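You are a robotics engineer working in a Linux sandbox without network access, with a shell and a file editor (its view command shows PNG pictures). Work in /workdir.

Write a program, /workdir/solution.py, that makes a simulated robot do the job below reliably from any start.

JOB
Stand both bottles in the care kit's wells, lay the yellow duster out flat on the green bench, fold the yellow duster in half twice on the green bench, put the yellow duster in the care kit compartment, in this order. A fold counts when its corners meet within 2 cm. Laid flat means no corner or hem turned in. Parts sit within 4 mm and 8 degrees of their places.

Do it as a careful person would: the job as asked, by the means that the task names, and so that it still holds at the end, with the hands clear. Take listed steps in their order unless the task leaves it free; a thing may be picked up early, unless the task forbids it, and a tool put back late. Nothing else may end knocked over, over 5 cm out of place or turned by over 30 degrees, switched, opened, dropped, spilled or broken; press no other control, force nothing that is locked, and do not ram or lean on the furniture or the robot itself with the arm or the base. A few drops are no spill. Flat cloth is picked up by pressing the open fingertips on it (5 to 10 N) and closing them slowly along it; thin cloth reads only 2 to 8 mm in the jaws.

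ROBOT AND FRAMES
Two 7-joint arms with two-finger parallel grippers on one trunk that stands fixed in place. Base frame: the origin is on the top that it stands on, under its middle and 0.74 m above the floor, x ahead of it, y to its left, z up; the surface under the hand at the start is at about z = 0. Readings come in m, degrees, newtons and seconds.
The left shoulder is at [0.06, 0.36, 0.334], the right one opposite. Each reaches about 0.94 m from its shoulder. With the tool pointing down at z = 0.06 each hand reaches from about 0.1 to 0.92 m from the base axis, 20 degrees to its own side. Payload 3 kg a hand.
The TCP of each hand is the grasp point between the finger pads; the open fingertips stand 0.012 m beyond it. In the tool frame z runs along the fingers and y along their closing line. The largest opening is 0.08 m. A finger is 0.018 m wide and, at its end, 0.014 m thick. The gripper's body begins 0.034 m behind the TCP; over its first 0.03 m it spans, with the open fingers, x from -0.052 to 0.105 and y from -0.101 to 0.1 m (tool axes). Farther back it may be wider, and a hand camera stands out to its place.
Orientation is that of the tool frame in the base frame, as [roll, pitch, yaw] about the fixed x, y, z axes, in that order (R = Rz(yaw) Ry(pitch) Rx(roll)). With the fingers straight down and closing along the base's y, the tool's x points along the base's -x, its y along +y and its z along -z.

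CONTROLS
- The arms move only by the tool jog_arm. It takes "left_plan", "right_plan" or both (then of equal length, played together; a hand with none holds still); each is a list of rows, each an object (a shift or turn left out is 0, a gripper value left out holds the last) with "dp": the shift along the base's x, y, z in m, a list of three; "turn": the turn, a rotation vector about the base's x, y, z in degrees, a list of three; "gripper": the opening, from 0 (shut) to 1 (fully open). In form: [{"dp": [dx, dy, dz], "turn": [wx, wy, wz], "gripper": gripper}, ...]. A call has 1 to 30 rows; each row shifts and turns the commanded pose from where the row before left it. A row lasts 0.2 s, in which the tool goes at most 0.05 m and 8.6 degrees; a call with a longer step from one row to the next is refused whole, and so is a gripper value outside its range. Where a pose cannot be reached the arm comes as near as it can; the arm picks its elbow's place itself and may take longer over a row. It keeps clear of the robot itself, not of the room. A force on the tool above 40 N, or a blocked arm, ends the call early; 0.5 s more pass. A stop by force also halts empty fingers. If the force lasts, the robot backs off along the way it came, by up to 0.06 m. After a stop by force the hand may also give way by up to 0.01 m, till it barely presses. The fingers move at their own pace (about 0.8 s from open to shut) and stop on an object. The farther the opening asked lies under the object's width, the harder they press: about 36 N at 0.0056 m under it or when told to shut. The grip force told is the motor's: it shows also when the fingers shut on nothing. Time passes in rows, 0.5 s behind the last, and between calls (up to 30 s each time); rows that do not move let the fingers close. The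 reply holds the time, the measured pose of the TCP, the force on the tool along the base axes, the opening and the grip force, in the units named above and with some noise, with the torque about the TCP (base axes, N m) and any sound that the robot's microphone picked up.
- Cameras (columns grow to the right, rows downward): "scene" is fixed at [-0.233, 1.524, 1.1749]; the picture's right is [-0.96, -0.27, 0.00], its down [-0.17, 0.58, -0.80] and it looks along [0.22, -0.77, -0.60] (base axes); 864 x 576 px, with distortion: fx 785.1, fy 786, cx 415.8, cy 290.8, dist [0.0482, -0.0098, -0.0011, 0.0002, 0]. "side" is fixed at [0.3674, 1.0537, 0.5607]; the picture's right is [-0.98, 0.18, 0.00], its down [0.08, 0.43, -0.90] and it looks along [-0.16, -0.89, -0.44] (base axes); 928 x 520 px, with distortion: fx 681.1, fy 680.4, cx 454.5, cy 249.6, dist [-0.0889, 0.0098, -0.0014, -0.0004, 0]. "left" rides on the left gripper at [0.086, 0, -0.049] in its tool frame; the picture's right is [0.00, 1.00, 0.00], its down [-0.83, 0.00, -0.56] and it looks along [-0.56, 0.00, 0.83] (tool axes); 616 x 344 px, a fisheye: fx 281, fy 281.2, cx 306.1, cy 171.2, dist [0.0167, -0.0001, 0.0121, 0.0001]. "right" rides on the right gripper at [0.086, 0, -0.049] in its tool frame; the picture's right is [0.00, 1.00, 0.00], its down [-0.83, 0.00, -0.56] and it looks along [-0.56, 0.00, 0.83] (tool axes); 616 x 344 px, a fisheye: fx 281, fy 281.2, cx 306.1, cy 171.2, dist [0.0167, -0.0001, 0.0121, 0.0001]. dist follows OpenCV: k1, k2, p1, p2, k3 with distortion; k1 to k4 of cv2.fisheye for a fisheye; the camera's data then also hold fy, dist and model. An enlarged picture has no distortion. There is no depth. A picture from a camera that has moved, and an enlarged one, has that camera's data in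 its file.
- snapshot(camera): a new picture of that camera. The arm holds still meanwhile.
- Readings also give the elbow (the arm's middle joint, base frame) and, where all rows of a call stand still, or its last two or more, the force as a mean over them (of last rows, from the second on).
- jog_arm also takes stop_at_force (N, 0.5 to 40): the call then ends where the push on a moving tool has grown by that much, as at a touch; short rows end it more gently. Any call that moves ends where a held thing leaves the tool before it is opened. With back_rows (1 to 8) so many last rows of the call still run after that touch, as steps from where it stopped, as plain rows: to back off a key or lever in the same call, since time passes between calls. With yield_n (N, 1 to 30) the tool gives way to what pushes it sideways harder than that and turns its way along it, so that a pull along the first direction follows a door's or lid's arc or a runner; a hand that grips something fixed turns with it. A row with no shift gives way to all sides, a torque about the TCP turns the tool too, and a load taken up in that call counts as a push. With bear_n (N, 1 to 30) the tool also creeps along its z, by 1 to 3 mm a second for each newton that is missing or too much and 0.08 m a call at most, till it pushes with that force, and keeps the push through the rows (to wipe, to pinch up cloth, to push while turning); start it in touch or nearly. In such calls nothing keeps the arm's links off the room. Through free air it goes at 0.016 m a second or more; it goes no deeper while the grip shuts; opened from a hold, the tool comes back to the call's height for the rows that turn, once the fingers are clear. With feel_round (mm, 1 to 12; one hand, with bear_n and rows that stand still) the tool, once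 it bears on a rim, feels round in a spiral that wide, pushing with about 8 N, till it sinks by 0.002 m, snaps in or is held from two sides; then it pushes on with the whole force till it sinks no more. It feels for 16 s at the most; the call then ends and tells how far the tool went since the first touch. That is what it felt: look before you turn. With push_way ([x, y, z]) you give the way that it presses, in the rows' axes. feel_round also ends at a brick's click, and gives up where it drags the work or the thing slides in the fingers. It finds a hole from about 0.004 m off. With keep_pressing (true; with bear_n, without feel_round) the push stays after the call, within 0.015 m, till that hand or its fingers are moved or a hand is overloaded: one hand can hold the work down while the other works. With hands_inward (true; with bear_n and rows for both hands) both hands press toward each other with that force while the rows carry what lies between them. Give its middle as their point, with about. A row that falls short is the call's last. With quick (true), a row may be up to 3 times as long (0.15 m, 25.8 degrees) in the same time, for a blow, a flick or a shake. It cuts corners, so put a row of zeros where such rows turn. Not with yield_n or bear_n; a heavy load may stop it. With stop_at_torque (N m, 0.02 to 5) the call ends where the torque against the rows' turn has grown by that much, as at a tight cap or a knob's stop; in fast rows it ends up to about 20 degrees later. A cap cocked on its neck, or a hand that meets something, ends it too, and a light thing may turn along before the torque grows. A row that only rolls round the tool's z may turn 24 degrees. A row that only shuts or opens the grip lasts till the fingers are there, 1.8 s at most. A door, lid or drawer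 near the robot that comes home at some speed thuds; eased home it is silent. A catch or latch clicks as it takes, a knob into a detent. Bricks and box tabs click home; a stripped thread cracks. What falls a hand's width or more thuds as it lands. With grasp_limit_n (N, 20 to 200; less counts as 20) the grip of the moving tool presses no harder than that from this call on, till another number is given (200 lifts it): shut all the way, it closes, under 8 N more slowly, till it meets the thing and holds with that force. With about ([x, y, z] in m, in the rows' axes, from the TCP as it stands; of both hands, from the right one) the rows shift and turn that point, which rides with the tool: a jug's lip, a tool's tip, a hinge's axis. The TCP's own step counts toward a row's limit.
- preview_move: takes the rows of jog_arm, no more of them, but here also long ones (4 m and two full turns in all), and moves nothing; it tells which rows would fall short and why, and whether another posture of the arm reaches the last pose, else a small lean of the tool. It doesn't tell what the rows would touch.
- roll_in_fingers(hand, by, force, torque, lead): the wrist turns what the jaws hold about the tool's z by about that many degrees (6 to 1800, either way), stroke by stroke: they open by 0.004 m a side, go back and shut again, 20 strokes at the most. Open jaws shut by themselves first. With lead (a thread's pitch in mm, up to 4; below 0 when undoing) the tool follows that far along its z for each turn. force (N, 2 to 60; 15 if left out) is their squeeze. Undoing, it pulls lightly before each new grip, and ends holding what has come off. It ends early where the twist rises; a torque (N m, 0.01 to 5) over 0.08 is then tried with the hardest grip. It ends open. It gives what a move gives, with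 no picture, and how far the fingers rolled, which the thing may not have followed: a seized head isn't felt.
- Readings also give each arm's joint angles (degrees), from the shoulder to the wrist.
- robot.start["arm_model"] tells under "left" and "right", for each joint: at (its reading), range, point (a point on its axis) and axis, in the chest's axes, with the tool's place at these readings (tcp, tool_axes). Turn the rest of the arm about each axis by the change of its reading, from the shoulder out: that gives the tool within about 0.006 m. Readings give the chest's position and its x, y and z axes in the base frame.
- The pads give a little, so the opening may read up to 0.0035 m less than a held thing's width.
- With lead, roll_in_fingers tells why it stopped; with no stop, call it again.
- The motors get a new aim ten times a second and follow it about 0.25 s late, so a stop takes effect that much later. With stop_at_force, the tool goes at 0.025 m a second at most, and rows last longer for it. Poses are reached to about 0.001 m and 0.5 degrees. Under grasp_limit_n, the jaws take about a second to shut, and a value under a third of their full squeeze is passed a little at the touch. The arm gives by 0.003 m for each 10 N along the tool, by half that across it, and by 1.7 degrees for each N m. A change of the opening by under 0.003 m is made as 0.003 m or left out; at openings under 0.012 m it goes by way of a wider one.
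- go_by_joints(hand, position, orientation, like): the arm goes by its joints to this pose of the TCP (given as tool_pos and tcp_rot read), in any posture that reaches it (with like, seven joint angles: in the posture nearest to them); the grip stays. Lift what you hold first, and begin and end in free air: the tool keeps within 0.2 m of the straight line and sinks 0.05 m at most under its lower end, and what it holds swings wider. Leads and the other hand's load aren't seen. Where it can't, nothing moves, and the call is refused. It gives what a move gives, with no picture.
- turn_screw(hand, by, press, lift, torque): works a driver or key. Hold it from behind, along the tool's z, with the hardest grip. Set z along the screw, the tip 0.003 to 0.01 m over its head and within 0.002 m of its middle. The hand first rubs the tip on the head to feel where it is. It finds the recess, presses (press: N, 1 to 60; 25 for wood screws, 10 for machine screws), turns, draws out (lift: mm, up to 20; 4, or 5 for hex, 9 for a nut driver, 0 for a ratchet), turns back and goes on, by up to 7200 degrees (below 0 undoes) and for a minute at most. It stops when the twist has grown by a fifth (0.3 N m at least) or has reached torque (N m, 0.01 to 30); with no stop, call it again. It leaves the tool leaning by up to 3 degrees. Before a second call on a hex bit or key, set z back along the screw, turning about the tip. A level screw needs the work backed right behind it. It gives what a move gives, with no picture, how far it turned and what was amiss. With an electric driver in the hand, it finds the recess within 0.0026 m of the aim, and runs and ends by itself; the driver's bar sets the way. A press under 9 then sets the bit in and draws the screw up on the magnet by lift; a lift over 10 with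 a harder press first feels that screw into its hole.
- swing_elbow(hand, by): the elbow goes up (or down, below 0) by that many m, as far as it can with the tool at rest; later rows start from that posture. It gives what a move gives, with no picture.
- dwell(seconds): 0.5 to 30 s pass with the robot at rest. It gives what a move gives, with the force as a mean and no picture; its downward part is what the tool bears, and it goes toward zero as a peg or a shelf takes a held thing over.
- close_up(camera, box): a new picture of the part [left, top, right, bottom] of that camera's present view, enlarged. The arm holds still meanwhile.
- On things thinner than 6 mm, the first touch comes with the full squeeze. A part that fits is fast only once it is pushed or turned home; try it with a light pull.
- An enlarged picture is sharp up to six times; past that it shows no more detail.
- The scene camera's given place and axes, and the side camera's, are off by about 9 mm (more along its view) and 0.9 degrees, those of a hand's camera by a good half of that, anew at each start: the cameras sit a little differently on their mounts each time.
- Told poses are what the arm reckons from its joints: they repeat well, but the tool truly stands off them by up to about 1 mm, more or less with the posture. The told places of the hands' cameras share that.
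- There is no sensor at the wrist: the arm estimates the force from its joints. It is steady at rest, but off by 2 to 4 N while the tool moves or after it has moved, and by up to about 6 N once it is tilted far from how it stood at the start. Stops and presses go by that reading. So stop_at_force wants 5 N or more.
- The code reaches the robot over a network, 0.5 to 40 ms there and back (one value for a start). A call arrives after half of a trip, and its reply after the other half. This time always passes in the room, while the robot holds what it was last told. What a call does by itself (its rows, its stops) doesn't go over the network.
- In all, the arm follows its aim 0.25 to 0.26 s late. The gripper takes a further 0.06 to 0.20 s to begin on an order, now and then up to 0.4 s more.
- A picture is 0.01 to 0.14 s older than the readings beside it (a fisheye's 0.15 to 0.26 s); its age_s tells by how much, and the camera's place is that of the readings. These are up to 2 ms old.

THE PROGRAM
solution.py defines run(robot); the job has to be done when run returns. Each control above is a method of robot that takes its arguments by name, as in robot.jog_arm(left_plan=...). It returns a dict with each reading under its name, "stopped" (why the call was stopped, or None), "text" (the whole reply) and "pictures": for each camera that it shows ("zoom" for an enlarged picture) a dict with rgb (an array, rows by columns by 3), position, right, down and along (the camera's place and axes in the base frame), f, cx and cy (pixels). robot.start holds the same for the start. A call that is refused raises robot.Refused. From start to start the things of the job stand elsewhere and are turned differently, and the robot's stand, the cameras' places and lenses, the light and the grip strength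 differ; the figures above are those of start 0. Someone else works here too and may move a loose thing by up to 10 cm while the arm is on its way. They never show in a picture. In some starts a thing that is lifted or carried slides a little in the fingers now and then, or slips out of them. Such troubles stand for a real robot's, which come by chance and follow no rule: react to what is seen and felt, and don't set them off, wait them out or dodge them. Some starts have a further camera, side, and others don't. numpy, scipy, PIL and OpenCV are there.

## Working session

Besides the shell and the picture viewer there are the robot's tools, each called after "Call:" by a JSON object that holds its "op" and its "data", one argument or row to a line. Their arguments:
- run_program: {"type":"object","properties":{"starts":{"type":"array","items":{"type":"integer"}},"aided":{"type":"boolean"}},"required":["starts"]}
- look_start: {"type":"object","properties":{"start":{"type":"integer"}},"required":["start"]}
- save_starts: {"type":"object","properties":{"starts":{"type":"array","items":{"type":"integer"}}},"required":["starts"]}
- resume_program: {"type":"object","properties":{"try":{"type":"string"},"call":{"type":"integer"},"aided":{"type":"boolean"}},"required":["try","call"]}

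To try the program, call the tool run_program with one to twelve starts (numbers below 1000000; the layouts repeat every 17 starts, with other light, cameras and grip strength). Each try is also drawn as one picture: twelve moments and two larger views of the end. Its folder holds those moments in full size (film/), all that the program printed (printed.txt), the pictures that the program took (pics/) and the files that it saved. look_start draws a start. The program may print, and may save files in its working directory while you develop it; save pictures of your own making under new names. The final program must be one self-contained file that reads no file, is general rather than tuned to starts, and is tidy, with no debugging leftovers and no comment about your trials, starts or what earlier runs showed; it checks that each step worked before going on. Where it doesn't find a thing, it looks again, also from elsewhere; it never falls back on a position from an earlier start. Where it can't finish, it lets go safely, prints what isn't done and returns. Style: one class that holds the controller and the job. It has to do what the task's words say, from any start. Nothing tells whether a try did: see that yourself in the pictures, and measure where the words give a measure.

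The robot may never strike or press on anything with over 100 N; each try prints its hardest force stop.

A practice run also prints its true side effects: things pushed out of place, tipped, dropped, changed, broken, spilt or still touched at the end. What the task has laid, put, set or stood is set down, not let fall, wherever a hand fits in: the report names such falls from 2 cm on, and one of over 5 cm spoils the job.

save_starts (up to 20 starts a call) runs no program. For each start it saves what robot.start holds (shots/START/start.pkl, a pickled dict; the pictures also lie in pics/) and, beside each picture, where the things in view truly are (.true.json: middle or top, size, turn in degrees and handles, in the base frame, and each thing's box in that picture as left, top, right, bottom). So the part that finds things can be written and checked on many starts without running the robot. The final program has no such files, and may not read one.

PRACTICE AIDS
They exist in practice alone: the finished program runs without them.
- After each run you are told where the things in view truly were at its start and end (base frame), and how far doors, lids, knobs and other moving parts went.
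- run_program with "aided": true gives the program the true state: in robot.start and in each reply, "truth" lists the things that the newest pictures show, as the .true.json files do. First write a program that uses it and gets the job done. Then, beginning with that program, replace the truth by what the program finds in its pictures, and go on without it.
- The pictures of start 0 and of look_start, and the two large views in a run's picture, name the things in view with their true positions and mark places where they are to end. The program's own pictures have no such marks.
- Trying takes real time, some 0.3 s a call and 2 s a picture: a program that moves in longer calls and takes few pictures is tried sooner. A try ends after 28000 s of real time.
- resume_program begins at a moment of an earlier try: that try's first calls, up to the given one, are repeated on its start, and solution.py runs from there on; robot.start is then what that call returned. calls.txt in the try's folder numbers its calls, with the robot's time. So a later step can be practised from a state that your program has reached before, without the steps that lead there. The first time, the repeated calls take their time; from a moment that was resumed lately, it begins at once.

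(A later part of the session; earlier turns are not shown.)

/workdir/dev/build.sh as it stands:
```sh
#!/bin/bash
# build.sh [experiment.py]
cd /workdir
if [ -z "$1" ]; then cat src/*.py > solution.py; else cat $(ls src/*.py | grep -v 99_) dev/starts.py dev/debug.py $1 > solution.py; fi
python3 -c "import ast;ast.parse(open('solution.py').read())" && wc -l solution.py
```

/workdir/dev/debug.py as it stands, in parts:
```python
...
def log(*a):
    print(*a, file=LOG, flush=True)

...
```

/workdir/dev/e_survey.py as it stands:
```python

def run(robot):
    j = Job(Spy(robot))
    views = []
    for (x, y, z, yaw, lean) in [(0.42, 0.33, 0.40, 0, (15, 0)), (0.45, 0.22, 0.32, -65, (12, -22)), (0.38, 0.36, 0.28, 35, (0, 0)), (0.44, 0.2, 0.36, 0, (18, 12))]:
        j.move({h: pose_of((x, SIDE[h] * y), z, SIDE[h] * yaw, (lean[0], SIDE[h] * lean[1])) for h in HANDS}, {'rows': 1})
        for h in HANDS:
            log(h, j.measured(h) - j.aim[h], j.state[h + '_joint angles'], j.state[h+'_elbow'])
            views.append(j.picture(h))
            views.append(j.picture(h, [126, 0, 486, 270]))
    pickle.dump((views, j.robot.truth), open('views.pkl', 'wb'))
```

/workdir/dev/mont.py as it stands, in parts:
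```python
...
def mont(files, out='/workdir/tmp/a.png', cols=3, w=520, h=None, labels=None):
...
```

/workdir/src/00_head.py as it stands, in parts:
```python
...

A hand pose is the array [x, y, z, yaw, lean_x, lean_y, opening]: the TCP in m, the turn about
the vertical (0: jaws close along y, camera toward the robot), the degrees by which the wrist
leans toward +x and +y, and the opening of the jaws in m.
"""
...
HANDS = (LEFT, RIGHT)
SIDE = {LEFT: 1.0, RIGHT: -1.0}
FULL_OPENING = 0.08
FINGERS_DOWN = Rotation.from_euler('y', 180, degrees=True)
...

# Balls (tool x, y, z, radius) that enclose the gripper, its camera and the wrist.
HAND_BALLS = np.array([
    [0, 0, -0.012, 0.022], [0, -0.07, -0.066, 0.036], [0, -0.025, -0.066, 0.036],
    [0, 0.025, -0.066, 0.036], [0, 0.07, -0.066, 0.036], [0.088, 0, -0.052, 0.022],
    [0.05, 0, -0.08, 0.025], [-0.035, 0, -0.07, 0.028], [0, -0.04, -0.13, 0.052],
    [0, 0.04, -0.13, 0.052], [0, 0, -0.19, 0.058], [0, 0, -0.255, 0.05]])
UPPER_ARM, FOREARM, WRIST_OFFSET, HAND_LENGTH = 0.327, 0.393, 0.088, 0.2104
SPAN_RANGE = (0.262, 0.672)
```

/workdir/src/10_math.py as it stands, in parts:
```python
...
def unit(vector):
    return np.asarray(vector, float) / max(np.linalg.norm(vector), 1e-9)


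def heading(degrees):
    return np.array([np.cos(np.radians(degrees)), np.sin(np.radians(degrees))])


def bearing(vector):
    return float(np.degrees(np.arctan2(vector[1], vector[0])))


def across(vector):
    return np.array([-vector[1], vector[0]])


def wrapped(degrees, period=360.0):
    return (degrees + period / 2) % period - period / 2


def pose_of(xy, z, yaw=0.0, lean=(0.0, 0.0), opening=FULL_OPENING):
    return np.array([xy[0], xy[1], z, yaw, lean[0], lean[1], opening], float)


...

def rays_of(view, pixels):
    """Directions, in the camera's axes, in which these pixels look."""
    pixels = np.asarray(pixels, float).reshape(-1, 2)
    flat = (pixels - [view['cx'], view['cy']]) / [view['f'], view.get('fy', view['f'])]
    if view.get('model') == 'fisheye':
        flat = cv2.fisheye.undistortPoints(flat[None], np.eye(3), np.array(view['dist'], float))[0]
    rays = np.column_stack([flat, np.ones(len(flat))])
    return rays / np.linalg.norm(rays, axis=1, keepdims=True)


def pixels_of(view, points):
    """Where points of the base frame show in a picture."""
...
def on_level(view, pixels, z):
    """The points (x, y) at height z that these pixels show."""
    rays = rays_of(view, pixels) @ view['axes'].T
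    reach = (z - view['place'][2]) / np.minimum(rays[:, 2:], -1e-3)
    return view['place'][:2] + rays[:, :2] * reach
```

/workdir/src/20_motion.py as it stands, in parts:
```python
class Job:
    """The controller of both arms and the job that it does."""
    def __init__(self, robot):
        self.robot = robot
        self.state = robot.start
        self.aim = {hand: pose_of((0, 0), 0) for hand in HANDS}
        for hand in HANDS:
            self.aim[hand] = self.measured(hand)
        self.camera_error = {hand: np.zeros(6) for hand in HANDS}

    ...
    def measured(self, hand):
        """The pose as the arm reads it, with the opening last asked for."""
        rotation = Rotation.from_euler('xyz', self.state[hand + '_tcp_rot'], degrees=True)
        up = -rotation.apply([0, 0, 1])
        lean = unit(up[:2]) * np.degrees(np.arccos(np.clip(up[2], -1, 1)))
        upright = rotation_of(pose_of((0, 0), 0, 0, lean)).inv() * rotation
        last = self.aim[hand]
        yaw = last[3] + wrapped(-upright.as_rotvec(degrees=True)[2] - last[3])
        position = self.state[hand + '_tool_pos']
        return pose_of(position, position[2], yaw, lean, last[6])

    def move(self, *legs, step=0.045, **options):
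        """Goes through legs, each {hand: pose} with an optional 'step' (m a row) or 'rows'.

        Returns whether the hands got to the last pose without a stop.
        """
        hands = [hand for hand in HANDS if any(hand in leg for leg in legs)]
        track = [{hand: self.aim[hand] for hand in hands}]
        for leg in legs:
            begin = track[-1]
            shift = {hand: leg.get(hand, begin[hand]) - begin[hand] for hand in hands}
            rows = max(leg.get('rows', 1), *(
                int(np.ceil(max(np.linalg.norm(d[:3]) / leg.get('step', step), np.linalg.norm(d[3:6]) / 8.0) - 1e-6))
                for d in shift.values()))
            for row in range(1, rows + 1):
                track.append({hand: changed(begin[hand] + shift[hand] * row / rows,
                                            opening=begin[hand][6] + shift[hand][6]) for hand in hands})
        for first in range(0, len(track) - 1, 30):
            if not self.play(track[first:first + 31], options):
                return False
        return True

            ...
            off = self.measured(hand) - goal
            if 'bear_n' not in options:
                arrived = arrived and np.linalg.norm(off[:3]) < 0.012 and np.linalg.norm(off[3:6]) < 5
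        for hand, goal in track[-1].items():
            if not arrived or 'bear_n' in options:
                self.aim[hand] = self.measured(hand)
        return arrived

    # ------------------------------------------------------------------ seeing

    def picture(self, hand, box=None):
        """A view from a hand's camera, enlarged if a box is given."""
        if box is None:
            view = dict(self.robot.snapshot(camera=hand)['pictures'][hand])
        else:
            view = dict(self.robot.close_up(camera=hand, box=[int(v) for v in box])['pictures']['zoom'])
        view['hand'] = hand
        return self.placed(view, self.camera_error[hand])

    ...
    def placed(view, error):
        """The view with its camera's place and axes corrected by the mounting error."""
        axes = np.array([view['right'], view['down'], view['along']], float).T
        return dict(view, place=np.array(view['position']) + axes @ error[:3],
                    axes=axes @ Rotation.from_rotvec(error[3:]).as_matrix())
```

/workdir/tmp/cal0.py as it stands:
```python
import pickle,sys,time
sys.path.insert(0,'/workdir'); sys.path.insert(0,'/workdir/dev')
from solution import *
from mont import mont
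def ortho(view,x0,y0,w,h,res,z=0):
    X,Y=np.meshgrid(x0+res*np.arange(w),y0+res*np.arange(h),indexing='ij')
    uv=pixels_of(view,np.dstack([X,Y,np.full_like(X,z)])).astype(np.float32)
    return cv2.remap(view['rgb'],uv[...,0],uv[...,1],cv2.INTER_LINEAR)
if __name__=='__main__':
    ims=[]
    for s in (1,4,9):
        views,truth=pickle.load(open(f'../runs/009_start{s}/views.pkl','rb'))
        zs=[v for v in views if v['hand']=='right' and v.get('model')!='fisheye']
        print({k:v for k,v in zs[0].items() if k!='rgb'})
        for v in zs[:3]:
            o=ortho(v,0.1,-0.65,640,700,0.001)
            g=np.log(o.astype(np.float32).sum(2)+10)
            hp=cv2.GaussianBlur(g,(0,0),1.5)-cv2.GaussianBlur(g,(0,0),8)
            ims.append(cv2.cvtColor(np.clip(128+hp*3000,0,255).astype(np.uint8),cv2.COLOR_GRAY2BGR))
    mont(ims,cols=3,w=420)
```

```bash
cd /workdir; cat >> src/00_head.py <<'E'

MAP_ORIGIN, MAP_SHAPE, MAP_CELL = np.array([-0.1, -0.8]), (450, 800), 0.002
WIDE_BOX = (126, 0, 486, 270)
E
cat >> src/10_math.py <<'E'


def top_view(view, image, origin, shape, cell, z=0.0, fill=0.0):
    """An image of this view redrawn from above at height z: rows along x, columns along y."""
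    x, y = np.meshgrid(*(origin[i] + cell * np.arange(shape[i]) for i in (0, 1)), indexing='ij')
    pixels = pixels_of(view, np.dstack([x, y, np.full_like(x, z)])).astype(np.float32)
    return cv2.remap(image.astype(np.float32), pixels[..., 0], pixels[..., 1], cv2.INTER_LINEAR,
                     borderValue=(fill,) * 4)


def disc(radius):
    return cv2.getStructuringElement(cv2.MORPH_ELLIPSE, (2 * radius + 1, 2 * radius + 1))


def blurred(image, sigma):
    return cv2.GaussianBlur(image.astype(np.float32), (0, 0), sigma)


def peak_of(scores):
    """Row and column of the highest score, to a fraction of a cell; None if it lies on the rim."""
    row, column = np.unravel_index(np.argmax(scores), scores.shape)
    if not (0 < row < scores.shape[0] - 1 and 0 < column < scores.shape[1] - 1):
        return None
    lines = (scores[row - 1:row + 2, column], scores[row, column - 1:column + 2])
    return np.array([row, column]) + [0.5 * (a - c) / min(a - 2 * b + c, -1e-9) for a, b, c in lines]
E
python3 - <<'E'
s=open('/workdir/src/20_motion.py').read()
i=s.index("    # ------------------------------------------------------------------ seeing")
open('/workdir/src/20_motion.py','w').write(s[:i].rstrip('\n')+'\n')
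E
cat > src/30_seeing.py <<'E'

    # ------------------------------------------------------------------ seeing

    def picture(self, hand, box=WIDE_BOX):
        """An enlarged view from a hand's camera, or the whole one if box is None."""
        if box is None:
            view = dict(self.robot.snapshot(camera=hand)['pictures'][hand])
        else:
            view = dict(self.robot.close_up(camera=hand, box=[int(v) for v in box])['pictures']['zoom'])
        view['hand'] = hand
        self.add_colours(view)
        return self.placed(view, self.camera_error[hand])

    @staticmethod
    def placed(view, error):
        """The view with its camera's place and axes corrected by the mounting error."""
        axes = np.array([view['right'], view['down'], view['along']], float).T
        return dict(view, place=np.array(view['position']) + axes @ error[:3],
                    axes=axes @ Rotation.from_rotvec(error[3:]).as_matrix())

    def add_colours(self, view):
        """Adds log redness, blueness and brightness, each measured against the green bench."""
        red, green, blue = np.moveaxis(np.log(blurred(view['rgb'], 0.8) + 4), 2, 0)
        colours = np.dstack([red - green, blue - green, green])
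        lit = colours[::3, ::3].reshape(-1, 3)
        lit = lit[(lit[:, 2] > np.log(35)) & (lit[:, 1] < 0.05)]
        known = self.bench_colour.get(view['hand'])
        limit = np.percentile(lit[:, 0], 5) + 0.12 if known is None else known[0] + 0.12
        bench = lit[lit[:, 0] < limit]
        if known is None or len(bench) > 3000:
            self.bench_colour[view['hand']] = np.median(bench, axis=0)
        view['red'], view['blue'], view['light'] = np.moveaxis(colours - self.bench_colour[view['hand']], 2, 0)
        view['bench'] = (view['red'] < 0.14) & (np.abs(view['blue']) < 0.17) & (view['light'] > -1.2)
        view['yellow'] = (view['blue'] < -0.33) & (view['red'] > 0.15)

    def calibrate(self, views):
        """Finds how the hand cameras truly sit, so that the bench's grain agrees between views."""
        patch, search = 28, 12
        grains = []
        for view in views:
            grain = top_view(view, blurred(view['light'], 0.8), MAP_ORIGIN, MAP_SHAPE, MAP_CELL)
            bench = top_view(view, view['bench'], MAP_ORIGIN, MAP_SHAPE, MAP_CELL) > 0.99
            bench = cv2.erode(bench.astype(np.uint8), disc(4)).astype(np.float32)
            grain = (grain - blurred(grain * bench, 3.5) / np.maximum(blurred(bench, 3.5), 1e-3)) * bench
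            grains.append((np.clip(grain, -0.04, 0.04), cv2.blur(bench, (patch, patch), anchor=(0, 0)) > 0.95))
        matches = []
        for a, b in itertools.combinations(range(len(views)), 2):
            pairs = []
            for row, column in np.argwhere((grains[a][1] & grains[b][1])[::14, ::14]) * 14:
                around = grains[b][0][max(row - search, 0):row + patch + search,
                                      max(column - search, 0):column + patch + search]
                if around.shape != (patch + 2 * search,) * 2:
                    continue
                scores = cv2.matchTemplate(around, grains[a][0][row:row + patch, column:column + patch],
                                           cv2.TM_CCOEFF_NORMED)
                peak = peak_of(scores)
                if peak is not None and scores.max() > 0.45:
                    middle = np.array([row, column]) + (patch - 1) / 2
                    pairs.append([middle, middle + peak - search])
            if len(pairs) > 3:
                points = np.pad(MAP_ORIGIN + MAP_CELL * np.array(pairs), ((0, 0), (0, 0), (0, 1)))
                matches.append([(views[i], pixels_of(views[i], points[:, k])) for k, i in enumerate((a, b))])
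        spread = np.tile([0.003] * 3 + [0.005] * 3, 2)

        def misfit(scaled):
            error = dict(zip(HANDS, (scaled * spread).reshape(2, 6)))
            gaps = [np.subtract(*(on_level(self.placed(view, error[view['hand']]), pixels, 0.0)
                                  for view, pixels in match)).ravel() for match in matches]
            return np.concatenate([*gaps, scaled * 0.001])

        scaled = np.zeros(12)
        for tolerance in (0.004, 0.001):
            scaled = least_squares(misfit, scaled, loss='cauchy', f_scale=tolerance, diff_step=1e-3).x
        self.camera_error = dict(zip(HANDS, (scaled * spread).reshape(2, 6)))
        self.dbg = matches, misfit(scaled), misfit(0 * scaled)
        return [self.placed(view, self.camera_error[view['hand']]) for view in views]
E
sed -i 's/        self.camera_error = {hand: np.zeros(6) for hand in HANDS}/&\n        self.bench_colour = {}/' src/20_motion.py
dev/build.sh dev/e_survey.py; cd tmp; cat > cal1.py <<'E'
from cal0 import *
class Rb: start=pickle.load(open('/workdir/shots/0/start.pkl','rb'))
def load(s,run='009'):
    views,truth=pickle.load(open(f'../runs/{run}_start{s}/views.pkl','rb'))
    j=Job(Rb)
    for v in views: j.add_colours(v)
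    return j,views,truth
if __name__=='__main__':
  for s in (0,1,2,3,4,5,6,7,8,9,12,15):
    j,views,truth=load(s)
    zs=[v for v in views if v.get('model')!='fisheye']
    t=time.time(); j.calibrate(zs); m,r,r0=j.dbg; e={h:j.camera_error[h].copy() for h in HANDS}
    j.calibrate(zs[:6])
    f=lambda e:np.r_[e[:3]*1000,np.degrees(e[3:])].round(1)
    print(s,f'{time.time()-t:.1f}s n={len(r)//2} med {np.median(abs(r0))*1000:.2f}->{np.median(abs(r))*1000:.2f} in2mm {np.mean(abs(r)<0.002):.2f}',f(e['left']),f(e['right']),'3pose diff',f(j.camera_error['right']-e['right']))
E
python3 cal1.py
```

```text
316 solution.py
0 1.7s n=3094 med 2.78->0.61 in2mm 0.97 [-2.2 -2.2  2.2  0.1  0.4 -0.4] [ 2.8 -5.   5.8  0.2 -0.1  0.1] 3pose diff [ 0.7 -0.9  0.9 -0.1  0.  -0. ]
1 1.6s n=1998 med 2.67->0.63 in2mm 0.88 [ 6.3 -1.2 -3.9 -0.2 -0.8 -0.4] [ 3.2 -5.2  5.5  0.1  0.2 -0.1] 3pose diff [ 0.7  0.4  0.1  0.1  0.  -0.2]
2 1.5s n=1186 med 3.22->0.45 in2mm 0.98 [ 1.2 -0.9 -5.9 -0.  -0.7  0. ] [ 4.2  3.1  0.6 -0.3 -0.  -0. ] 3pose diff [-4.2 -3.1 -0.6  0.3  0.   0. ]
3 1.7s n=2096 med 4.78->0.68 in2mm 0.87 [-4.6  1.4 -3.5  0.7 -0.1 -0.1] [-3.4  4.5 -1.5 -0.1  0.4 -0.1] 3pose diff [ 2.8 -1.4  0.5 -0.2 -0.2  0.1]
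4 1.7s n=2494 med 4.03->0.55 in2mm 0.97 [ 1.8  0.5  2.   0.5 -0.6  0.2] [ 1.8  6.7 -4.6  0.4  0.4  0.3] 3pose diff [ 0.6 -0.6  0.8 -0.1  0.   0. ]
5 1.6s n=377 med 3.55->0.72 in2mm 0.86 [ 3.7 -0.7 10.3 -0.1 -0.7 -0.6] [ 2.5 -0.9 -4.6  0.4  0.1  0.2] 3pose diff [ 0.5 -0.5  2.4  0.   0.  -0.2]
6 1.6s n=1804 med 5.06->0.47 in2mm 0.97 [ 4.1 -4.4 -2.6  0.3 -0.   0.2] [-4.   1.2  3.  -0.3  0.2 -0.3] 3pose diff [ 3.3  1.  -0.3  0.2 -0.2 -0.1]
7 1.7s n=914 med 2.23->0.58 in2mm 0.92 [ 5.6 -2.1 -2.  -0.3 -0.8 -0.6] [ 0.3  3.4  7.5  0.1  0.2 -0.1] 3pose diff [ 1.2 -1.1  1.2 -0.1 -0.  -0.3]
8 1.6s n=1321 med 4.34->0.52 in2mm 0.98 [ 3.3  6.4  2.3 -0.2  0.1 -0.4] [-2.4 -2.7 -9.8  0.3  0.1 -0.2] 3pose diff [ 0.6 -0.4  0.3 -0.1 -0.  -0.1]
9 1.7s n=2985 med 2.51->0.41 in2mm 0.99 [-2.5 -2.1  0.3 -0.   0.2 -0. ] [ 1.5  3.4 -0.8 -0.2  0.2  0.4] 3pose diff [ 0.4  0.   0.3  0.  -0.  -0. ]
12 1.7s n=2892 med 3.40->0.54 in2mm 0.96 [ 5.  -1.9  0.2  0.2 -0.4 -0.1] [-1.8  2.4  4.1 -0.5  0.2  0.8] 3pose diff [ 0.5 -0.1  0.4 -0.   0.1 -0.2]
15 1.5s n=1528 med 2.28->0.45 in2mm 0.96 [-2.8 -3.6  5.7 -0.1  0.4  0.6] [ -1.6  -0.3 -13.7  -0.1  -0.2  -0.3] 3pose diff [ 2.4 -2.1  4.4 -0.  -0.1  0.3]
```

```bash
cd /workdir/tmp; cat > kit0.py <<'E'
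from cal1 import *
ims=[]
for s in (0,3,7,9):
    j,views,truth=load(s)
    zs=j.calibrate([v for v in views if v.get('model')!='fisheye'])
    k=truth['wooden care kit']; c=np.array(k['centre'][:2]); d=heading(k['yaw'])
    for v in [v for v in zs if v['hand']=='right'][0:3:2]:
        A,B=np.meshgrid(np.arange(-0.15,0.15,0.0008),np.arange(-0.12,0.12,0.0008))
        P=c+A[...,None]*d+B[...,None]*across(d)
        uv=pixels_of(v,np.dstack([P,np.full_like(A,0.03)])).astype(np.float32)
        o=cv2.remap(v['rgb'],uv[...,0],uv[...,1],cv2.INTER_CUBIC)[...,::-1]
        o=(255*(o/255)**0.6).astype(np.uint8).copy()
        px=lambda a,b:(int(round((a+0.15)/0.0008)),int(round((b+0.12)/0.0008)))
        cv2.rectangle(o,px(-0.135,-0.105),px(0.135,0.105),(255,255,0),1)
        for yy,r in ((0.0425,0.022),(-0.0425,0.017)): cv2.circle(o,px(0.101,yy),int(r/0.0008),(0,255,0),1)
        ims.append(o)
mont(ims,cols=4,w=375)
E
python3 kit0.py
```

```text
(no output)
```

View /workdir/tmp/a.png

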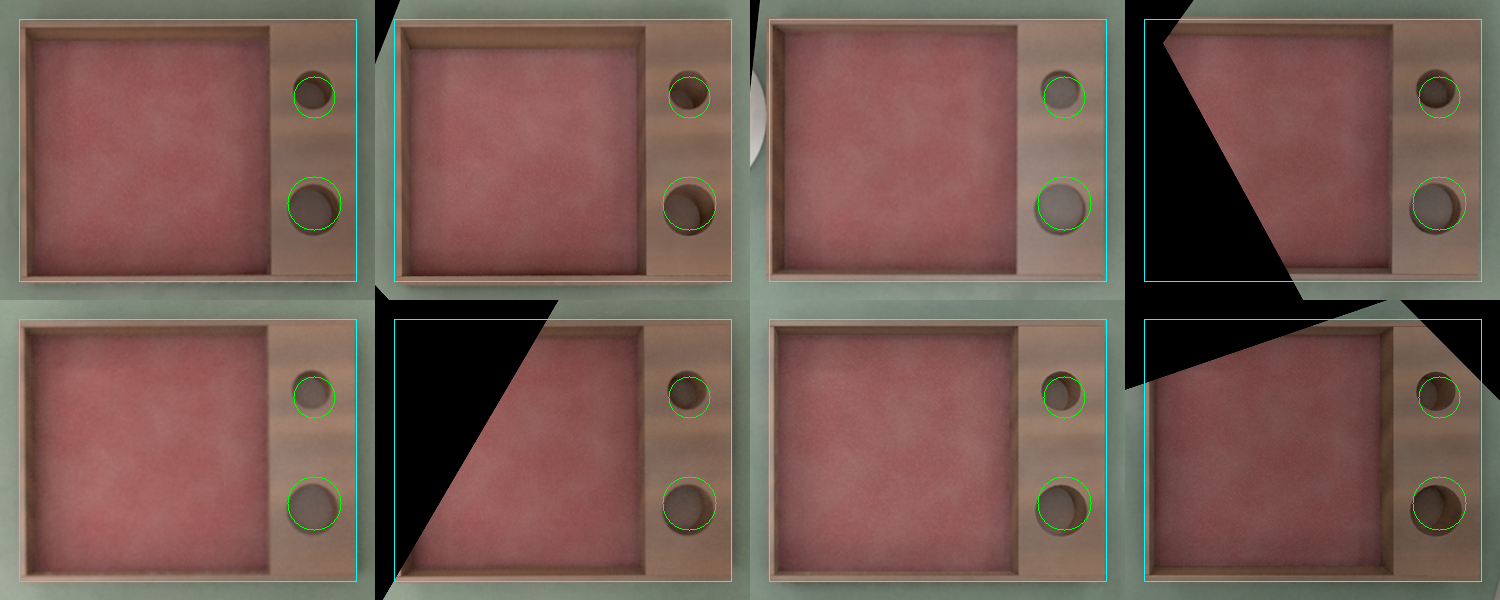

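```bash
cd /workdir/tmp; cat > bot0.py <<'E'
from cal1 import *
ims=[]
for s,name in ((0,'white polish bottle'),(3,'white polish bottle'),(8,'white polish bottle'),(0,'yellow oil bottle'),(4,'yellow oil bottle'),(8,'yellow oil bottle')):
    j,views,truth=load(s)
    zs=j.calibrate([v for v in views if v.get('model')!='fisheye'])
    c=np.array(truth[name]['centre'][:2])
    v=[v for v in zs if v['hand']=='right'][2]
    d=across(unit(c-v['place'][:2]))
    A,B=np.meshgrid(np.arange(-0.035,0.035,0.0003),np.arange(0.14,-0.035,-0.0003))
    uv=pixels_of(v,np.dstack([c+A[...,None]*d,B])).astype(np.float32)
    o=cv2.remap(v['rgb'],uv[...,0],uv[...,1],cv2.INTER_CUBIC)[...,::-1]
    o=(255*(o/255)**0.7).astype(np.uint8).copy()
    for z in np.arange(0,0.13,0.01):
        y=int((0.14-z)/0.0003); cv2.line(o,(0,y),(15,y),(0,255,255),1); cv2.line(o,(114,y),(119,y),(0,255,255),1); cv2.putText(o,f'{z*1000:.0f}',(16,y+4),0,0.4,(0,255,255))
    for x in (-0.02,-0.01,0.01,0.02):
        u=int((x+0.035)/0.0003); o[::6,u]=(0,0,255)
    print(np.degrees(np.arctan2(v['place'][2]-0.1,np.linalg.norm(c-v['place'][:2]))))
    ims.append(o)
mont(ims,cols=6,w=234)
E
python3 bot0.py
```

```text
33.756606347122116
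36.44376110857721
32.34402115587965
32.963964166301665
40.25162291333753
39.859775641340654
```

View /workdir/tmp/a.png

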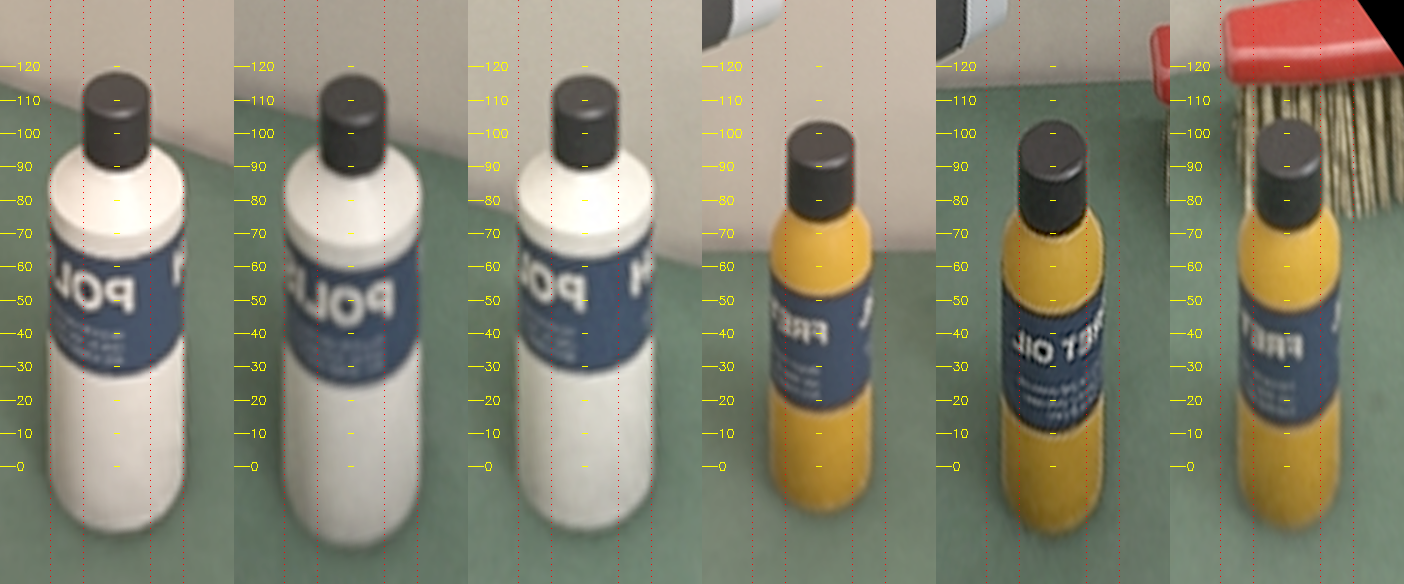

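```bash
cd /workdir; python3 - <<'E'
s=open('src/00_head.py').read()
s=s.replace('''A hand pose is the array [x, y, z, yaw, lean_x, lean_y, opening]: the TCP in m, the turn about
the vertical (0: jaws close along y, camera toward the robot), the degrees by which the wrist
leans toward +x and +y, and the opening of the jaws in m.''','''A hand pose is the array [x, y, z, yaw, pitch, roll, opening]: the TCP in m, the turn about the
vertical (0: jaws close along y, camera toward the robot), the degrees by which the wrist leans
away from the camera (pitch) and along the closing line (roll), and the jaws' opening in m.''')
s+='''CLUTTER_HEIGHT = 0.12

# The kit's own frame has its origin in the kit's middle and x toward the wells.
KIT_HALF, KIT_TOP, KIT_FLOOR = np.array([0.135, 0.105]), 0.03, 0.005
COMPARTMENT_MIDDLE, COMPARTMENT_HALF = np.array([-0.0315, 0.0]), np.array([0.098, 0.1])
CAP_RADIUS, CAP_HEIGHT, SHOULDER_HEIGHT = 0.01, 0.018, 0.012
BOTTLES = {
    'yellow oil bottle': dict(radius=0.015, height=0.098, label=(0.029, 0.0635), well=(0.1, -0.048), white=False),
    'white polish bottle': dict(radius=0.02, height=0.113, label=(0.0425, 0.0765), well=(0.1, 0.047), white=True)}
'''
open('src/00_head.py','w').write(s)
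s=open('src/10_math.py').read()
a=s.index('def pose_of'); b=s.index('def rays_of')
s=s[:a]+'''def turned(vectors, degrees):
    """Plane vectors turned about the vertical."""
    along = heading(degrees)
    return np.asarray(vectors, float) @ np.array([along, across(along)])


def raised(points, z):
    """Plane points at height z."""
    points = np.asarray(points, float)
    return np.concatenate([points, np.broadcast_to(z, points.shape[:-1])[..., None]], axis=-1)


def grid(*axes):
    return np.stack(np.meshgrid(*axes, indexing='ij'), axis=-1).reshape(-1, len(axes))


def pose_of(xy, z, yaw=0.0, pitch=0.0, roll=0.0, opening=FULL_OPENING):
    return np.array([xy[0], xy[1], z, yaw, pitch, roll, opening], float)


def changed(pose, xy=None, z=None, yaw=None, pitch=None, roll=None, opening=None):
    pose = np.array(pose, float)
    for place, value in zip((slice(0, 2), 2, 3, 4, 5, 6), (xy, z, yaw, pitch, roll, opening)):
        if value is not None:
            pose[..., place] = value
    return pose


def rotation_of(pose):
    yaw, pitch, roll = np.moveaxis(pose[..., 3:6], -1, 0)
    turn = Rotation.from_rotvec(np.stack([0 * yaw, 0 * yaw, yaw], axis=-1), degrees=True)
    return turn * Rotation.from_rotvec(np.stack([-roll, pitch, 0 * yaw], axis=-1), degrees=True) * FINGERS_DOWN


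def shoulder_of(hand):
    return np.array([0.06, 0.36 * SIDE[hand], 0.334])


def arm_balls(hand, poses):
    """Balls (x, y, z, radius) that enclose the arm at each pose, and the shoulder-wrist spans."""
    poses = np.atleast_2d(poses)
    axes, shoulder = rotation_of(poses).as_matrix(), shoulder_of(hand)
    local = np.repeat(HAND_BALLS[None, :, :3], len(poses), axis=0)
    local[:, :2, 1] = (poses[:, 6:] / 2 + 0.006) * [-1, 1]
    centres = poses[:, None, :3] + local @ axes.transpose(0, 2, 1)
    fingers = axes[:, :, 2]
    top = poses[:, :3] - HAND_LENGTH * fingers
    inward = shoulder - top - fingers * np.sum((shoulder - top) * fingers, axis=1, keepdims=True)
    wrist = top + WRIST_OFFSET * inward / np.linalg.norm(inward, axis=1, keepdims=True)
    span = np.linalg.norm(wrist - shoulder, axis=1, keepdims=True)
    line = (wrist - shoulder) / span
    up = [0, 0, 1] - line * line[:, 2:]
    foot = (UPPER_ARM ** 2 - FOREARM ** 2 + span ** 2) / (2 * span)
    rise = np.sqrt(np.maximum(UPPER_ARM ** 2 - foot ** 2, 0))
    elbow = shoulder + foot * line + rise * up / np.linalg.norm(up, axis=1, keepdims=True)
    links = [wrist + (elbow - wrist) * share for share in np.linspace(0, 1, 6)] + [(elbow + shoulder) / 2]
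    centres = np.concatenate([centres, np.stack(links, axis=1)], axis=1)
    radii = np.concatenate([HAND_BALLS[:, 3], [0.08, 0.085, 0.075, 0.07, 0.075, 0.085, 0.085]])
    return np.concatenate([centres, np.broadcast_to(radii[:, None], centres.shape[:2] + (1,))], axis=2), span[:, 0]


def ball_gap(one, other):
    """The least distance between two sets of balls, for each pose."""
    apart = np.linalg.norm(one[..., :, None, :3] - other[..., None, :, :3], axis=-1)
    return (apart - one[..., :, None, 3] - other[..., None, :, 3]).min(axis=(-2, -1))


'''+s[b:]
s+='''

def sampled(view, image, points):
    """The image's values at the places where these points show; 0 outside the picture."""
    pixels = pixels_of(view, points).astype(np.float32)
    flat = pixels.reshape(-1, 2)
    values = [cv2.remap(image, part[None, :, 0], part[None, :, 1], cv2.INTER_LINEAR)[0]
              for part in np.array_split(flat, len(flat) // 30000 + 1)]
    return np.concatenate(values).reshape(pixels.shape[:-1] + image.shape[2:])


def edge_strength(view, points, normals, gap):
    """The mean change of colour across an outline; points has the outline on its last but one axis."""
    inner, outer = (sampled(view, view['smooth'], points + side * gap * normals) for side in (-1, 1))
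    seen = np.minimum(inner[..., 3], outer[..., 3]) > 0.99
    return np.mean(np.sqrt(np.linalg.norm((inner - outer)[..., :3], axis=-1)) * seen, axis=-1)


def climbed(score, start, steps, reach=3):
    """Searches ever finer grids around start for the values of highest score(candidates, gap)."""
    best = np.array(start, float)
    for scale in (1.0, 0.4, 0.15):
        candidates = best + grid(*[np.arange(-reach, reach + 1) * step * scale for step in steps])
        scores = score(candidates, max(steps[0] * scale, 0.0006))
        best = candidates[np.argmax(scores)]
    return best, scores.max()
'''
open('src/10_math.py','w').write(s)
s=open('src/00_head.py').read()
s=s.replace("    [0, 0, -0.012, 0.022], [0, -0.07","    [0, 0, -0.004, 0.014], [0, 0, -0.004, 0.014], [0, -0.07").replace("# Balls (tool x, y, z, radius) that enclose the gripper, its camera and the wrist.","# Balls (tool x, y, z, radius) that enclose the two fingers, the gripper, its camera and the wrist.")
s=s.replace("SPAN_RANGE = (0.262, 0.672)","""SPAN_RANGE = (0.255, 0.68)
MAST_BALLS = np.array([[0, 0, z, 0.06] for z in np.arange(0.03, 0.9, 0.08)])
BASE_BALLS = np.array([[0, 0, -0.28, 0.085], [0, 0, -0.2, 0.075], [0, 0, -0.11, 0.085], [0, 0, 0, 0.11]])""")
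open('src/00_head.py','w').write(s)
s=open('src/20_motion.py').read()
a=s.index("        up = -rotation"); b=s.index("    def move(")
s=s[:a]+'''        up = -rotation.apply([0, 0, 1])
        lean = unit(up[:2]) * np.degrees(np.arccos(np.clip(up[2], -1, 1)))
        upright = rotation_of(pose_of((0, 0), 0, 0, *lean)).inv() * rotation
        last = self.aim[hand]
        yaw = last[3] + wrapped(-upright.as_rotvec(degrees=True)[2] - last[3])
        position = self.state[hand + '_tool_pos']
        return pose_of(position, position[2], yaw, *turned(lean, -yaw), last[6])

'''+s[b:]
s=s.replace("        self.bench_colour = {}\n","""        self.bench_colour = {}
        self.free = np.zeros(MAP_SHAPE, bool)
        self.room = None
        self.walls = None
        self.kit = None
        self.bottles = {}
""")
s+='''
    def margins(self, hand, poses):
        """How far (m) each pose is from the arm's limits and from touching the room; below 0 is bad."""
        poses = np.atleast_2d(poses)
        balls, span = arm_balls(hand, poses)
        x, y, z, radius = np.moveaxis(balls, 2, 0)
        azimuth = np.degrees(np.arctan2(*(poses[:, :2] - shoulder_of(hand)[:2]).T[::-1]))
        wrist_turn = SIDE[hand] * (poses[:, 3] - azimuth)
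        gaps = [span - SPAN_RANGE[0], SPAN_RANGE[1] - span, (wrist_turn + 192) / 500, (102 - wrist_turn) / 500,
                ball_gap(balls[:, :14], MAST_BALLS), (z - radius)[:, 2:].min(axis=1) + 0.006]
        for owner in HANDS:
            gaps.append(ball_gap(balls[:, :14 if owner == hand else None], BASE_BALLS + [*shoulder_of(owner), 0]))
        if self.room is not None:
            front, right = self.walls
            gaps.append(np.minimum(front - x - np.where(z > 0.2, 0.025, 0.0), y - right).__sub__(radius).min(axis=1))
            cells = np.clip(np.rint((balls[..., :2] - MAP_ORIGIN) / MAP_CELL).astype(int), 0, np.array(MAP_SHAPE) - 1)
            above = np.maximum(z - CLUTTER_HEIGHT, 0)
            gaps.append((np.hypot(self.room[cells[..., 0], cells[..., 1]], above) - radius).min(axis=1) + 0.008)
        if self.kit is not None:
            local = np.abs(turned(balls[..., :2] - self.kit[:2], -self.kit[2]))
            outside = np.linalg.norm(np.maximum(local - KIT_HALF, 0), axis=-1)
            clear = np.hypot(outside, np.maximum(z - KIT_TOP, 0)) - radius
            inside = np.abs(turned(balls[:, :2, :2] - self.on_kit(COMPARTMENT_MIDDLE), -self.kit[2]))
            clear[:, :2] = np.maximum(clear[:, :2], (COMPARTMENT_HALF - inside).min(axis=-1) - radius[:, :2])
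            gaps.append(clear.min(axis=1) + 0.004)
        for name, (place, floor) in self.bottles.items():
            outside = np.maximum(np.linalg.norm(balls[..., :2] - place, axis=-1) - BOTTLES[name]['radius'], 0)
            gaps.append((np.hypot(outside, np.maximum(z - floor - BOTTLES[name]['height'], 0)) - radius).min(axis=1))
        return np.min(gaps, axis=0)

    def pair_margins(self, poses):
        """The margins of both arms at {hand: poses}, which includes the gap between them."""
        poses = {hand: np.atleast_2d(poses.get(hand, self.aim[hand])) for hand in HANDS}
        gap = ball_gap(*(arm_balls(hand, poses[hand])[0] for hand in HANDS)) - 0.005
        return np.minimum(gap, np.minimum(*(self.margins(hand, poses[hand]) for hand in HANDS)))

    def on_kit(self, local):
        return self.kit[:2] + turned(local, self.kit[2])
'''
s=s.replace("gaps.append(np.minimum(front - x - np.where(z > 0.2, 0.025, 0.0), y - right).__sub__(radius).min(axis=1))","gaps.append((np.minimum(front - x - np.where(z > 0.2, 0.025, 0.0), y - right) - radius).min(axis=1))")
open('src/20_motion.py','w').write(s)
s=open('src/30_seeing.py').read()
s=s.replace("""        view['yellow'] = (view['blue'] < -0.33) & (view['red'] > 0.15)
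""","""        view['yellow'] = (view['blue'] < -0.33) & (view['red'] > 0.15)
        smooth = blurred(view['rgb'], 0.8) / np.exp(self.bench_colour[view['hand']][2])
        view['smooth'] = np.dstack([smooth, np.ones(smooth.shape[:2])]).astype(np.float32)
""")
s=s.replace("patch, search = 28, 12","patch, search = 36, 12").replace("scores.max() > 0.45","scores.max() > 0.33").replace("> 0.95))","> 0.85))")
s+='''
    def map_bench(self, views):
        """Adds the bench that these views show to the map of free room."""
        for view in views:
            seen = top_view(view, view['bench'], MAP_ORIGIN, MAP_SHAPE, MAP_CELL) > 0.5
            self.free |= cv2.morphologyEx(seen.astype(np.uint8), cv2.MORPH_OPEN, disc(3)) > 0
        _, parts, stats, _ = cv2.connectedComponentsWithStats(self.free.astype(np.uint8))
        bench = parts == 1 + np.argmax(stats[1:, cv2.CC_STAT_AREA])
        self.walls = (MAP_ORIGIN[0] + MAP_CELL * np.flatnonzero(bench.sum(axis=1) > 40)[-1],
                      MAP_ORIGIN[1] + MAP_CELL * np.flatnonzero(bench.sum(axis=0) > 40)[0])
        free = bench.astype(np.uint8)
        if self.kit is not None:
            outline = self.on_kit(np.array([[1, 1], [1, -1], [-1, -1], [-1, 1]]) * (KIT_HALF + 0.02))
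            cv2.fillPoly(free, [np.rint((outline - MAP_ORIGIN) / MAP_CELL)[:, ::-1].astype(np.int32)], 1)
        for place, _ in self.bottles.values():
            cv2.circle(free, np.rint((place - MAP_ORIGIN) / MAP_CELL)[::-1].astype(int).tolist(), 18, 1, -1)
        cloth = max((self.cloth_mask(view, MAP_CELL) for view in views), key=np.sum)
        self.free |= cv2.dilate(cloth, disc(3)) > 0
        free = cv2.morphologyEx(free | cv2.dilate(cloth, disc(3)), cv2.MORPH_CLOSE, disc(4))
        self.room = cv2.distanceTransform(free, cv2.DIST_L2, 5) * MAP_CELL

    @staticmethod
    def cloth_mask(view, cell):
        """The duster's silhouette on the map, in cells of this size."""
        shape = np.rint(np.array(MAP_SHAPE) * MAP_CELL / cell).astype(int)
        yellow = top_view(view, view['yellow'], MAP_ORIGIN, shape, cell, 0.002) > 0.5
        bench = top_view(view, view['bench'], MAP_ORIGIN, shape, cell, 0.002) > 0.5
        count, parts, stats, _ = cv2.connectedComponentsWithStats(yellow.astype(np.uint8))
        mask = np.zeros(shape, np.uint8)
        for part in 1 + np.argsort(-stats[1:, cv2.CC_STAT_AREA])[:min(count - 1, 4)]:
            piece = (parts == part).astype(np.uint8)
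            rim = cv2.dilate(piece, disc(round(0.01 / cell))) > cv2.dilate(piece, disc(round(0.004 / cell)))
            if piece.sum() * cell ** 2 > 0.004 and bench[rim].mean() > 0.4:
                outlines, _ = cv2.findContours(piece, cv2.RETR_EXTERNAL, cv2.CHAIN_APPROX_NONE)
                return cv2.drawContours(mask, outlines, -1, 1, -1)
        return mask

    def find_kit(self, views):
        """The kit's (x, y, yaw) from its red floor and its outline, or None."""
        floor = np.max([top_view(view, (view['red'] > 0.66) & (view['blue'] > -0.02), MAP_ORIGIN, MAP_SHAPE,
                                 MAP_CELL, KIT_FLOOR) for view in views], axis=0) > 0.5
        floor = cv2.morphologyEx(floor.astype(np.uint8), cv2.MORPH_OPEN, disc(17))
        outlines, _ = cv2.findContours(floor, cv2.RETR_EXTERNAL, cv2.CHAIN_APPROX_NONE)
        if not outlines:
            return None
        middle, size, angle = cv2.minAreaRect(max(outlines, key=cv2.contourArea))
        if not all(0.16 < side * MAP_CELL < 0.23 for side in size):
            return None
        middle = MAP_ORIGIN + MAP_CELL * np.array(middle[::-1])
        block = grid(np.linspace(0.115, 0.155, 4), np.linspace(-0.09, 0.09, 12))

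        def wood(yaw):
            points = raised(middle + turned(block, yaw), KIT_TOP)
            return sum(sampled(view, ((view['red'] > 0.28) & (view['light'] < 0.3)).astype(np.float32), points).sum()
                       for view in views)

        yaw = max(-angle + np.arange(0, 360, 90), key=wood)
        return self.fit_kit(views, [*(middle - turned(COMPARTMENT_MIDDLE, yaw)), wrapped(yaw)], 0.003)[0]

    @staticmethod
    def fit_kit(views, start, step):
        """Moves the kit's model onto the edges in these views."""
        ring = np.array([heading(angle) for angle in range(0, 360, 15)])
        outlines = []
        for view in views:
            camera = turned(view['place'][:2] - start[:2], -start[2])
            points = [raised(bottle['well'] + ring * (bottle['radius'] + 0.001), KIT_TOP) for bottle in BOTTLES.values()]
            normals = [ring, ring]
            for normal in np.array([[1, 0], [0, 1], [-1, 0], [0, -1]]):
                line = (normal + np.outer(np.linspace(-0.9, 0.9, 16), across(normal))) * KIT_HALF
                points.append(raised(line, KIT_TOP if camera @ normal < np.abs(normal) @ KIT_HALF else 0.0))
                normals.append(np.tile(normal, (16, 1)))
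            outlines.append((np.concatenate(points), raised(turned(np.concatenate(normals), start[2]), 0.0)))

        def score(candidates, gap):
            total = 0
            for view, (points, normals) in zip(views, outlines):
                places = np.array([kit[:2] + turned(points[:, :2], kit[2]) for kit in candidates])
                total = total + edge_strength(view, raised(places, points[:, 2]), normals, gap)
            return total / len(views)

        return climbed(score, start, (step, step, step * 400))

    @staticmethod
    def bottle_likeness(view, bottle, places, floor):
        """How well (0 to 1) the colours in a view fit this bottle standing at each place."""
        cap = (view['light'] < -0.15) & (view['red'] > 0.05) & (view['red'] < 0.45) & (view['blue'] > -0.02)
        white = (view['light'] > 0.2) & (view['red'] > 0.08) & (view['red'] < 0.4) & (view['blue'] > -0.15)
        body = white if bottle['white'] else view['yellow']
        toward = view['place'][:2] - places
        toward /= np.linalg.norm(toward, axis=1, keepdims=True) + 1e-9

        def share(image, radius, z, angles):
            points = np.stack([places + radius * turned(toward, angle) for angle in angles], axis=1)
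            return sampled(view, image.astype(np.float32), raised(points, floor + z)).mean(axis=1)

        shoulder = bottle['height'] - CAP_HEIGHT - 0.7 * SHOULDER_HEIGHT
        return (share(cap, 0.005, bottle['height'] - 0.003, range(0, 360, 60))
                * share(body, 0.7 * bottle['radius'] + 0.3 * CAP_RADIUS, shoulder, (-70, -35, 0, 35, 70)))

    def find_bottle(self, views, name, near=None, floor=0.0):
        """Where this bottle stands, or None; near limits the search to the reach of a nudge."""
        bottle = BOTTLES[name]
        if near is None:
            places = grid(np.arange(0.1, self.walls[0], 0.003), np.arange(self.walls[1], 0.3, 0.003))
        else:
            places = near + grid(*[np.arange(-0.13, 0.13, 0.002)] * 2)
        likeness = np.array([self.bottle_likeness(view, bottle, places, floor) for view in views])
        best = np.argmax(likeness.sum(axis=0))
        witnesses = [view for view, like in zip(views, likeness[:, best]) if like > 0.5]
        if len(witnesses) < min(2, len(views)):
            return None
        return self.fit_bottle(witnesses, bottle, places[best], floor)[0]

    @staticmethod
    def fit_bottle(views, bottle, start, floor):
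        """Moves a standing bottle's model onto the edges in these views."""
        outlines = []
        top, radius = bottle['height'], bottle['radius']
        for view in views:
            toward = view['place'][:2] - start
            points, normals = [], []
            for size, low, high in ((radius, 0.03, top - CAP_HEIGHT - SHOULDER_HEIGHT), (CAP_RADIUS, top - CAP_HEIGHT, top)):
                tangent = np.degrees(np.arccos(min(size / np.linalg.norm(toward), 1)))
                for side, z in itertools.product((-1, 1), np.linspace(low, high, 10)):
                    normals.append(heading(bearing(toward) + side * tangent))
                    points.append([*(size * normals[-1]), floor + z])
            for size, z, facing in ((CAP_RADIUS, top - 0.0005, 180), (CAP_RADIUS, top - CAP_HEIGHT, 0),
                                    (radius, bottle['label'][1], 0)):
                for angle in np.linspace(-70, 70, 14):
                    normals.append(heading(bearing(toward) + facing + angle))
                    points.append([*(size * normals[-1]), floor + z])
            outlines.append((np.array(points), raised(normals, 0.0)))

        def score(candidates, gap):
            return np.mean([edge_strength(view, raised(candidates, 0.0)[:, None] + points, normals, gap)
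                            for view, (points, normals) in zip(views, outlines)], axis=0)

        return climbed(score, start, (0.0015, 0.0015))
'''
open('src/30_seeing.py','w').write(s)
E
dev/build.sh dev/e_survey.py; cd tmp; cat > det0.py <<'E'
from cal1 import *
ims=[]
for s in (0,1,2,3,4,5,6,7,8,9,12,15):
    j,views,truth=load(s)
    t=time.time()
    zs=j.calibrate([v for v in views if v.get('model')!='fisheye']); n=len(j.dbg[1])//2
    rs=[v for v in zs if v['hand']=='right']
    j.kit=j.find_kit(rs); j.map_bench(zs)
    k=truth['wooden care kit']; b=truth['green bench']['top']
    out=f"{s} n={n} kit err {((j.kit[:2]-k['centre'][:2])*1000).round(1)} {wrapped(j.kit[2]-k['yaw']):.1f} walls {((np.array(j.walls)-[b[0]+0.3925,b[1]-0.59])*1000).round()}"
    for name in BOTTLES:
        p=j.find_bottle(rs,name); c=truth[name]['centre'][:2]
        out+=f" | {None if p is None else ((p-c)*1000).round(1)}"
        one=[j.find_bottle([v],name,near=np.array(c)) for v in rs]
        out+=' single '+' '.join('-' if q is None else f'{np.linalg.norm(q-c)*1000:.1f}' for q in one)
        if p is not None: j.bottles[name]=(p,0.0)
    j.map_bench(zs)
    print(out,f'{time.time()-t:.1f}s')
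    ims.append(cv2.applyColorMap(np.clip(j.room*1500+60*(j.room>0),0,255).astype(np.uint8),cv2.COLORMAP_VIRIDIS))
mont(ims,cols=4,w=350)
E
python3 det0.py
```

```text
587 solution.py
0 n=3352 kit err [0.8 0.9] -0.2 walls [ 7. -8.] | [-0.1  0.3] single 0.5 0.4 8.5 0.1 | [ 0.1 -0.5] single 0.8 - 1.0 - 2.5s
1 n=2765 kit err [-1.   1.3] -0.4 walls [10. -6.] | [ 0.5 -0.5] single 0.9 0.6 - 0.4 | [-0.2  0.3] single 0.1 0.5 0.6 0.6 2.3s
2 n=1820 kit err [ 0.  -0.2] -0.1 walls [10. -8.] | [0.2 1.2] single 1.2 1.6 - 1.2 | [0.4 1. ] single 0.9 1.6 0.9 1.2 2.3s
3 n=2943 kit err [-1.4 -0.4] 0.3 walls [ 5. -8.] | None single - - 3.5 - | [-0.1  0.1] single 1.5 0.1 3.4 0.4 2.4s
4 n=2988 kit err [-0.5  0.1] -0.0 walls [ 5. -8.] | [-1.  -0.5] single 1.7 1.0 2.0 0.6 | [-0.6 -0.2] single 1.3 0.7 0.9 0.3 2.3s
5 n=1451 kit err [0.3 0.3] -0.0 walls [ 9. -6.] | [0.4 1.5] single 1.2 - 1.6 46.4 | [0.2 1.2] single 1.3 1.3 1.5 1.1 2.3s
6 n=2584 kit err [-0.2  0.4] -0.3 walls [ 8. -6.] | [-0.5  0.3] single 0.2 0.8 1.0 0.5 | [0.4 0.4] single 0.8 0.9 0.3 0.7 2.2s
7 n=2119 kit err [0.3 0.5] -0.1 walls [ 7. -6.] | [-0.9  1. ] single 1.5 1.3 0.9 0.9 | [-0.7  0.9] single 1.6 1.3 153.7 0.6 2.3s
8 n=2597 kit err [-0.5  0.6] 0.1 walls [ 7. -8.] | [-0.7  0.1] single 1.2 0.6 1.0 0.4 | [ 0.2 -0.1] single 0.3 - 5.4 0.9 2.3s
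9 n=3218 kit err [0.9 1.6] 0.2 walls [ 9. -6.] | [0.  0.2] single 0.2 0.4 0.1 0.2 | [0.7 0.4] single 0.7 - - 0.9 2.3s
12 n=3107 kit err [-0.4 -0.2] 0.6 walls [ 9. -8.] | [-0.7  0.1] single 0.9 0.3 4.6 0.7 | [-0.3 -0.1] single 1.3 0.1 - 0.4 2.3s
15 n=2202 kit err [-0.7 -0.5] 0.0 walls [10. -8.] | [-0.2 -0.9] single 1.8 0.5 1.6 0.3 | [-0.3 -0.5] single 1.4 0.1 1.1 0.7 2.2s
```

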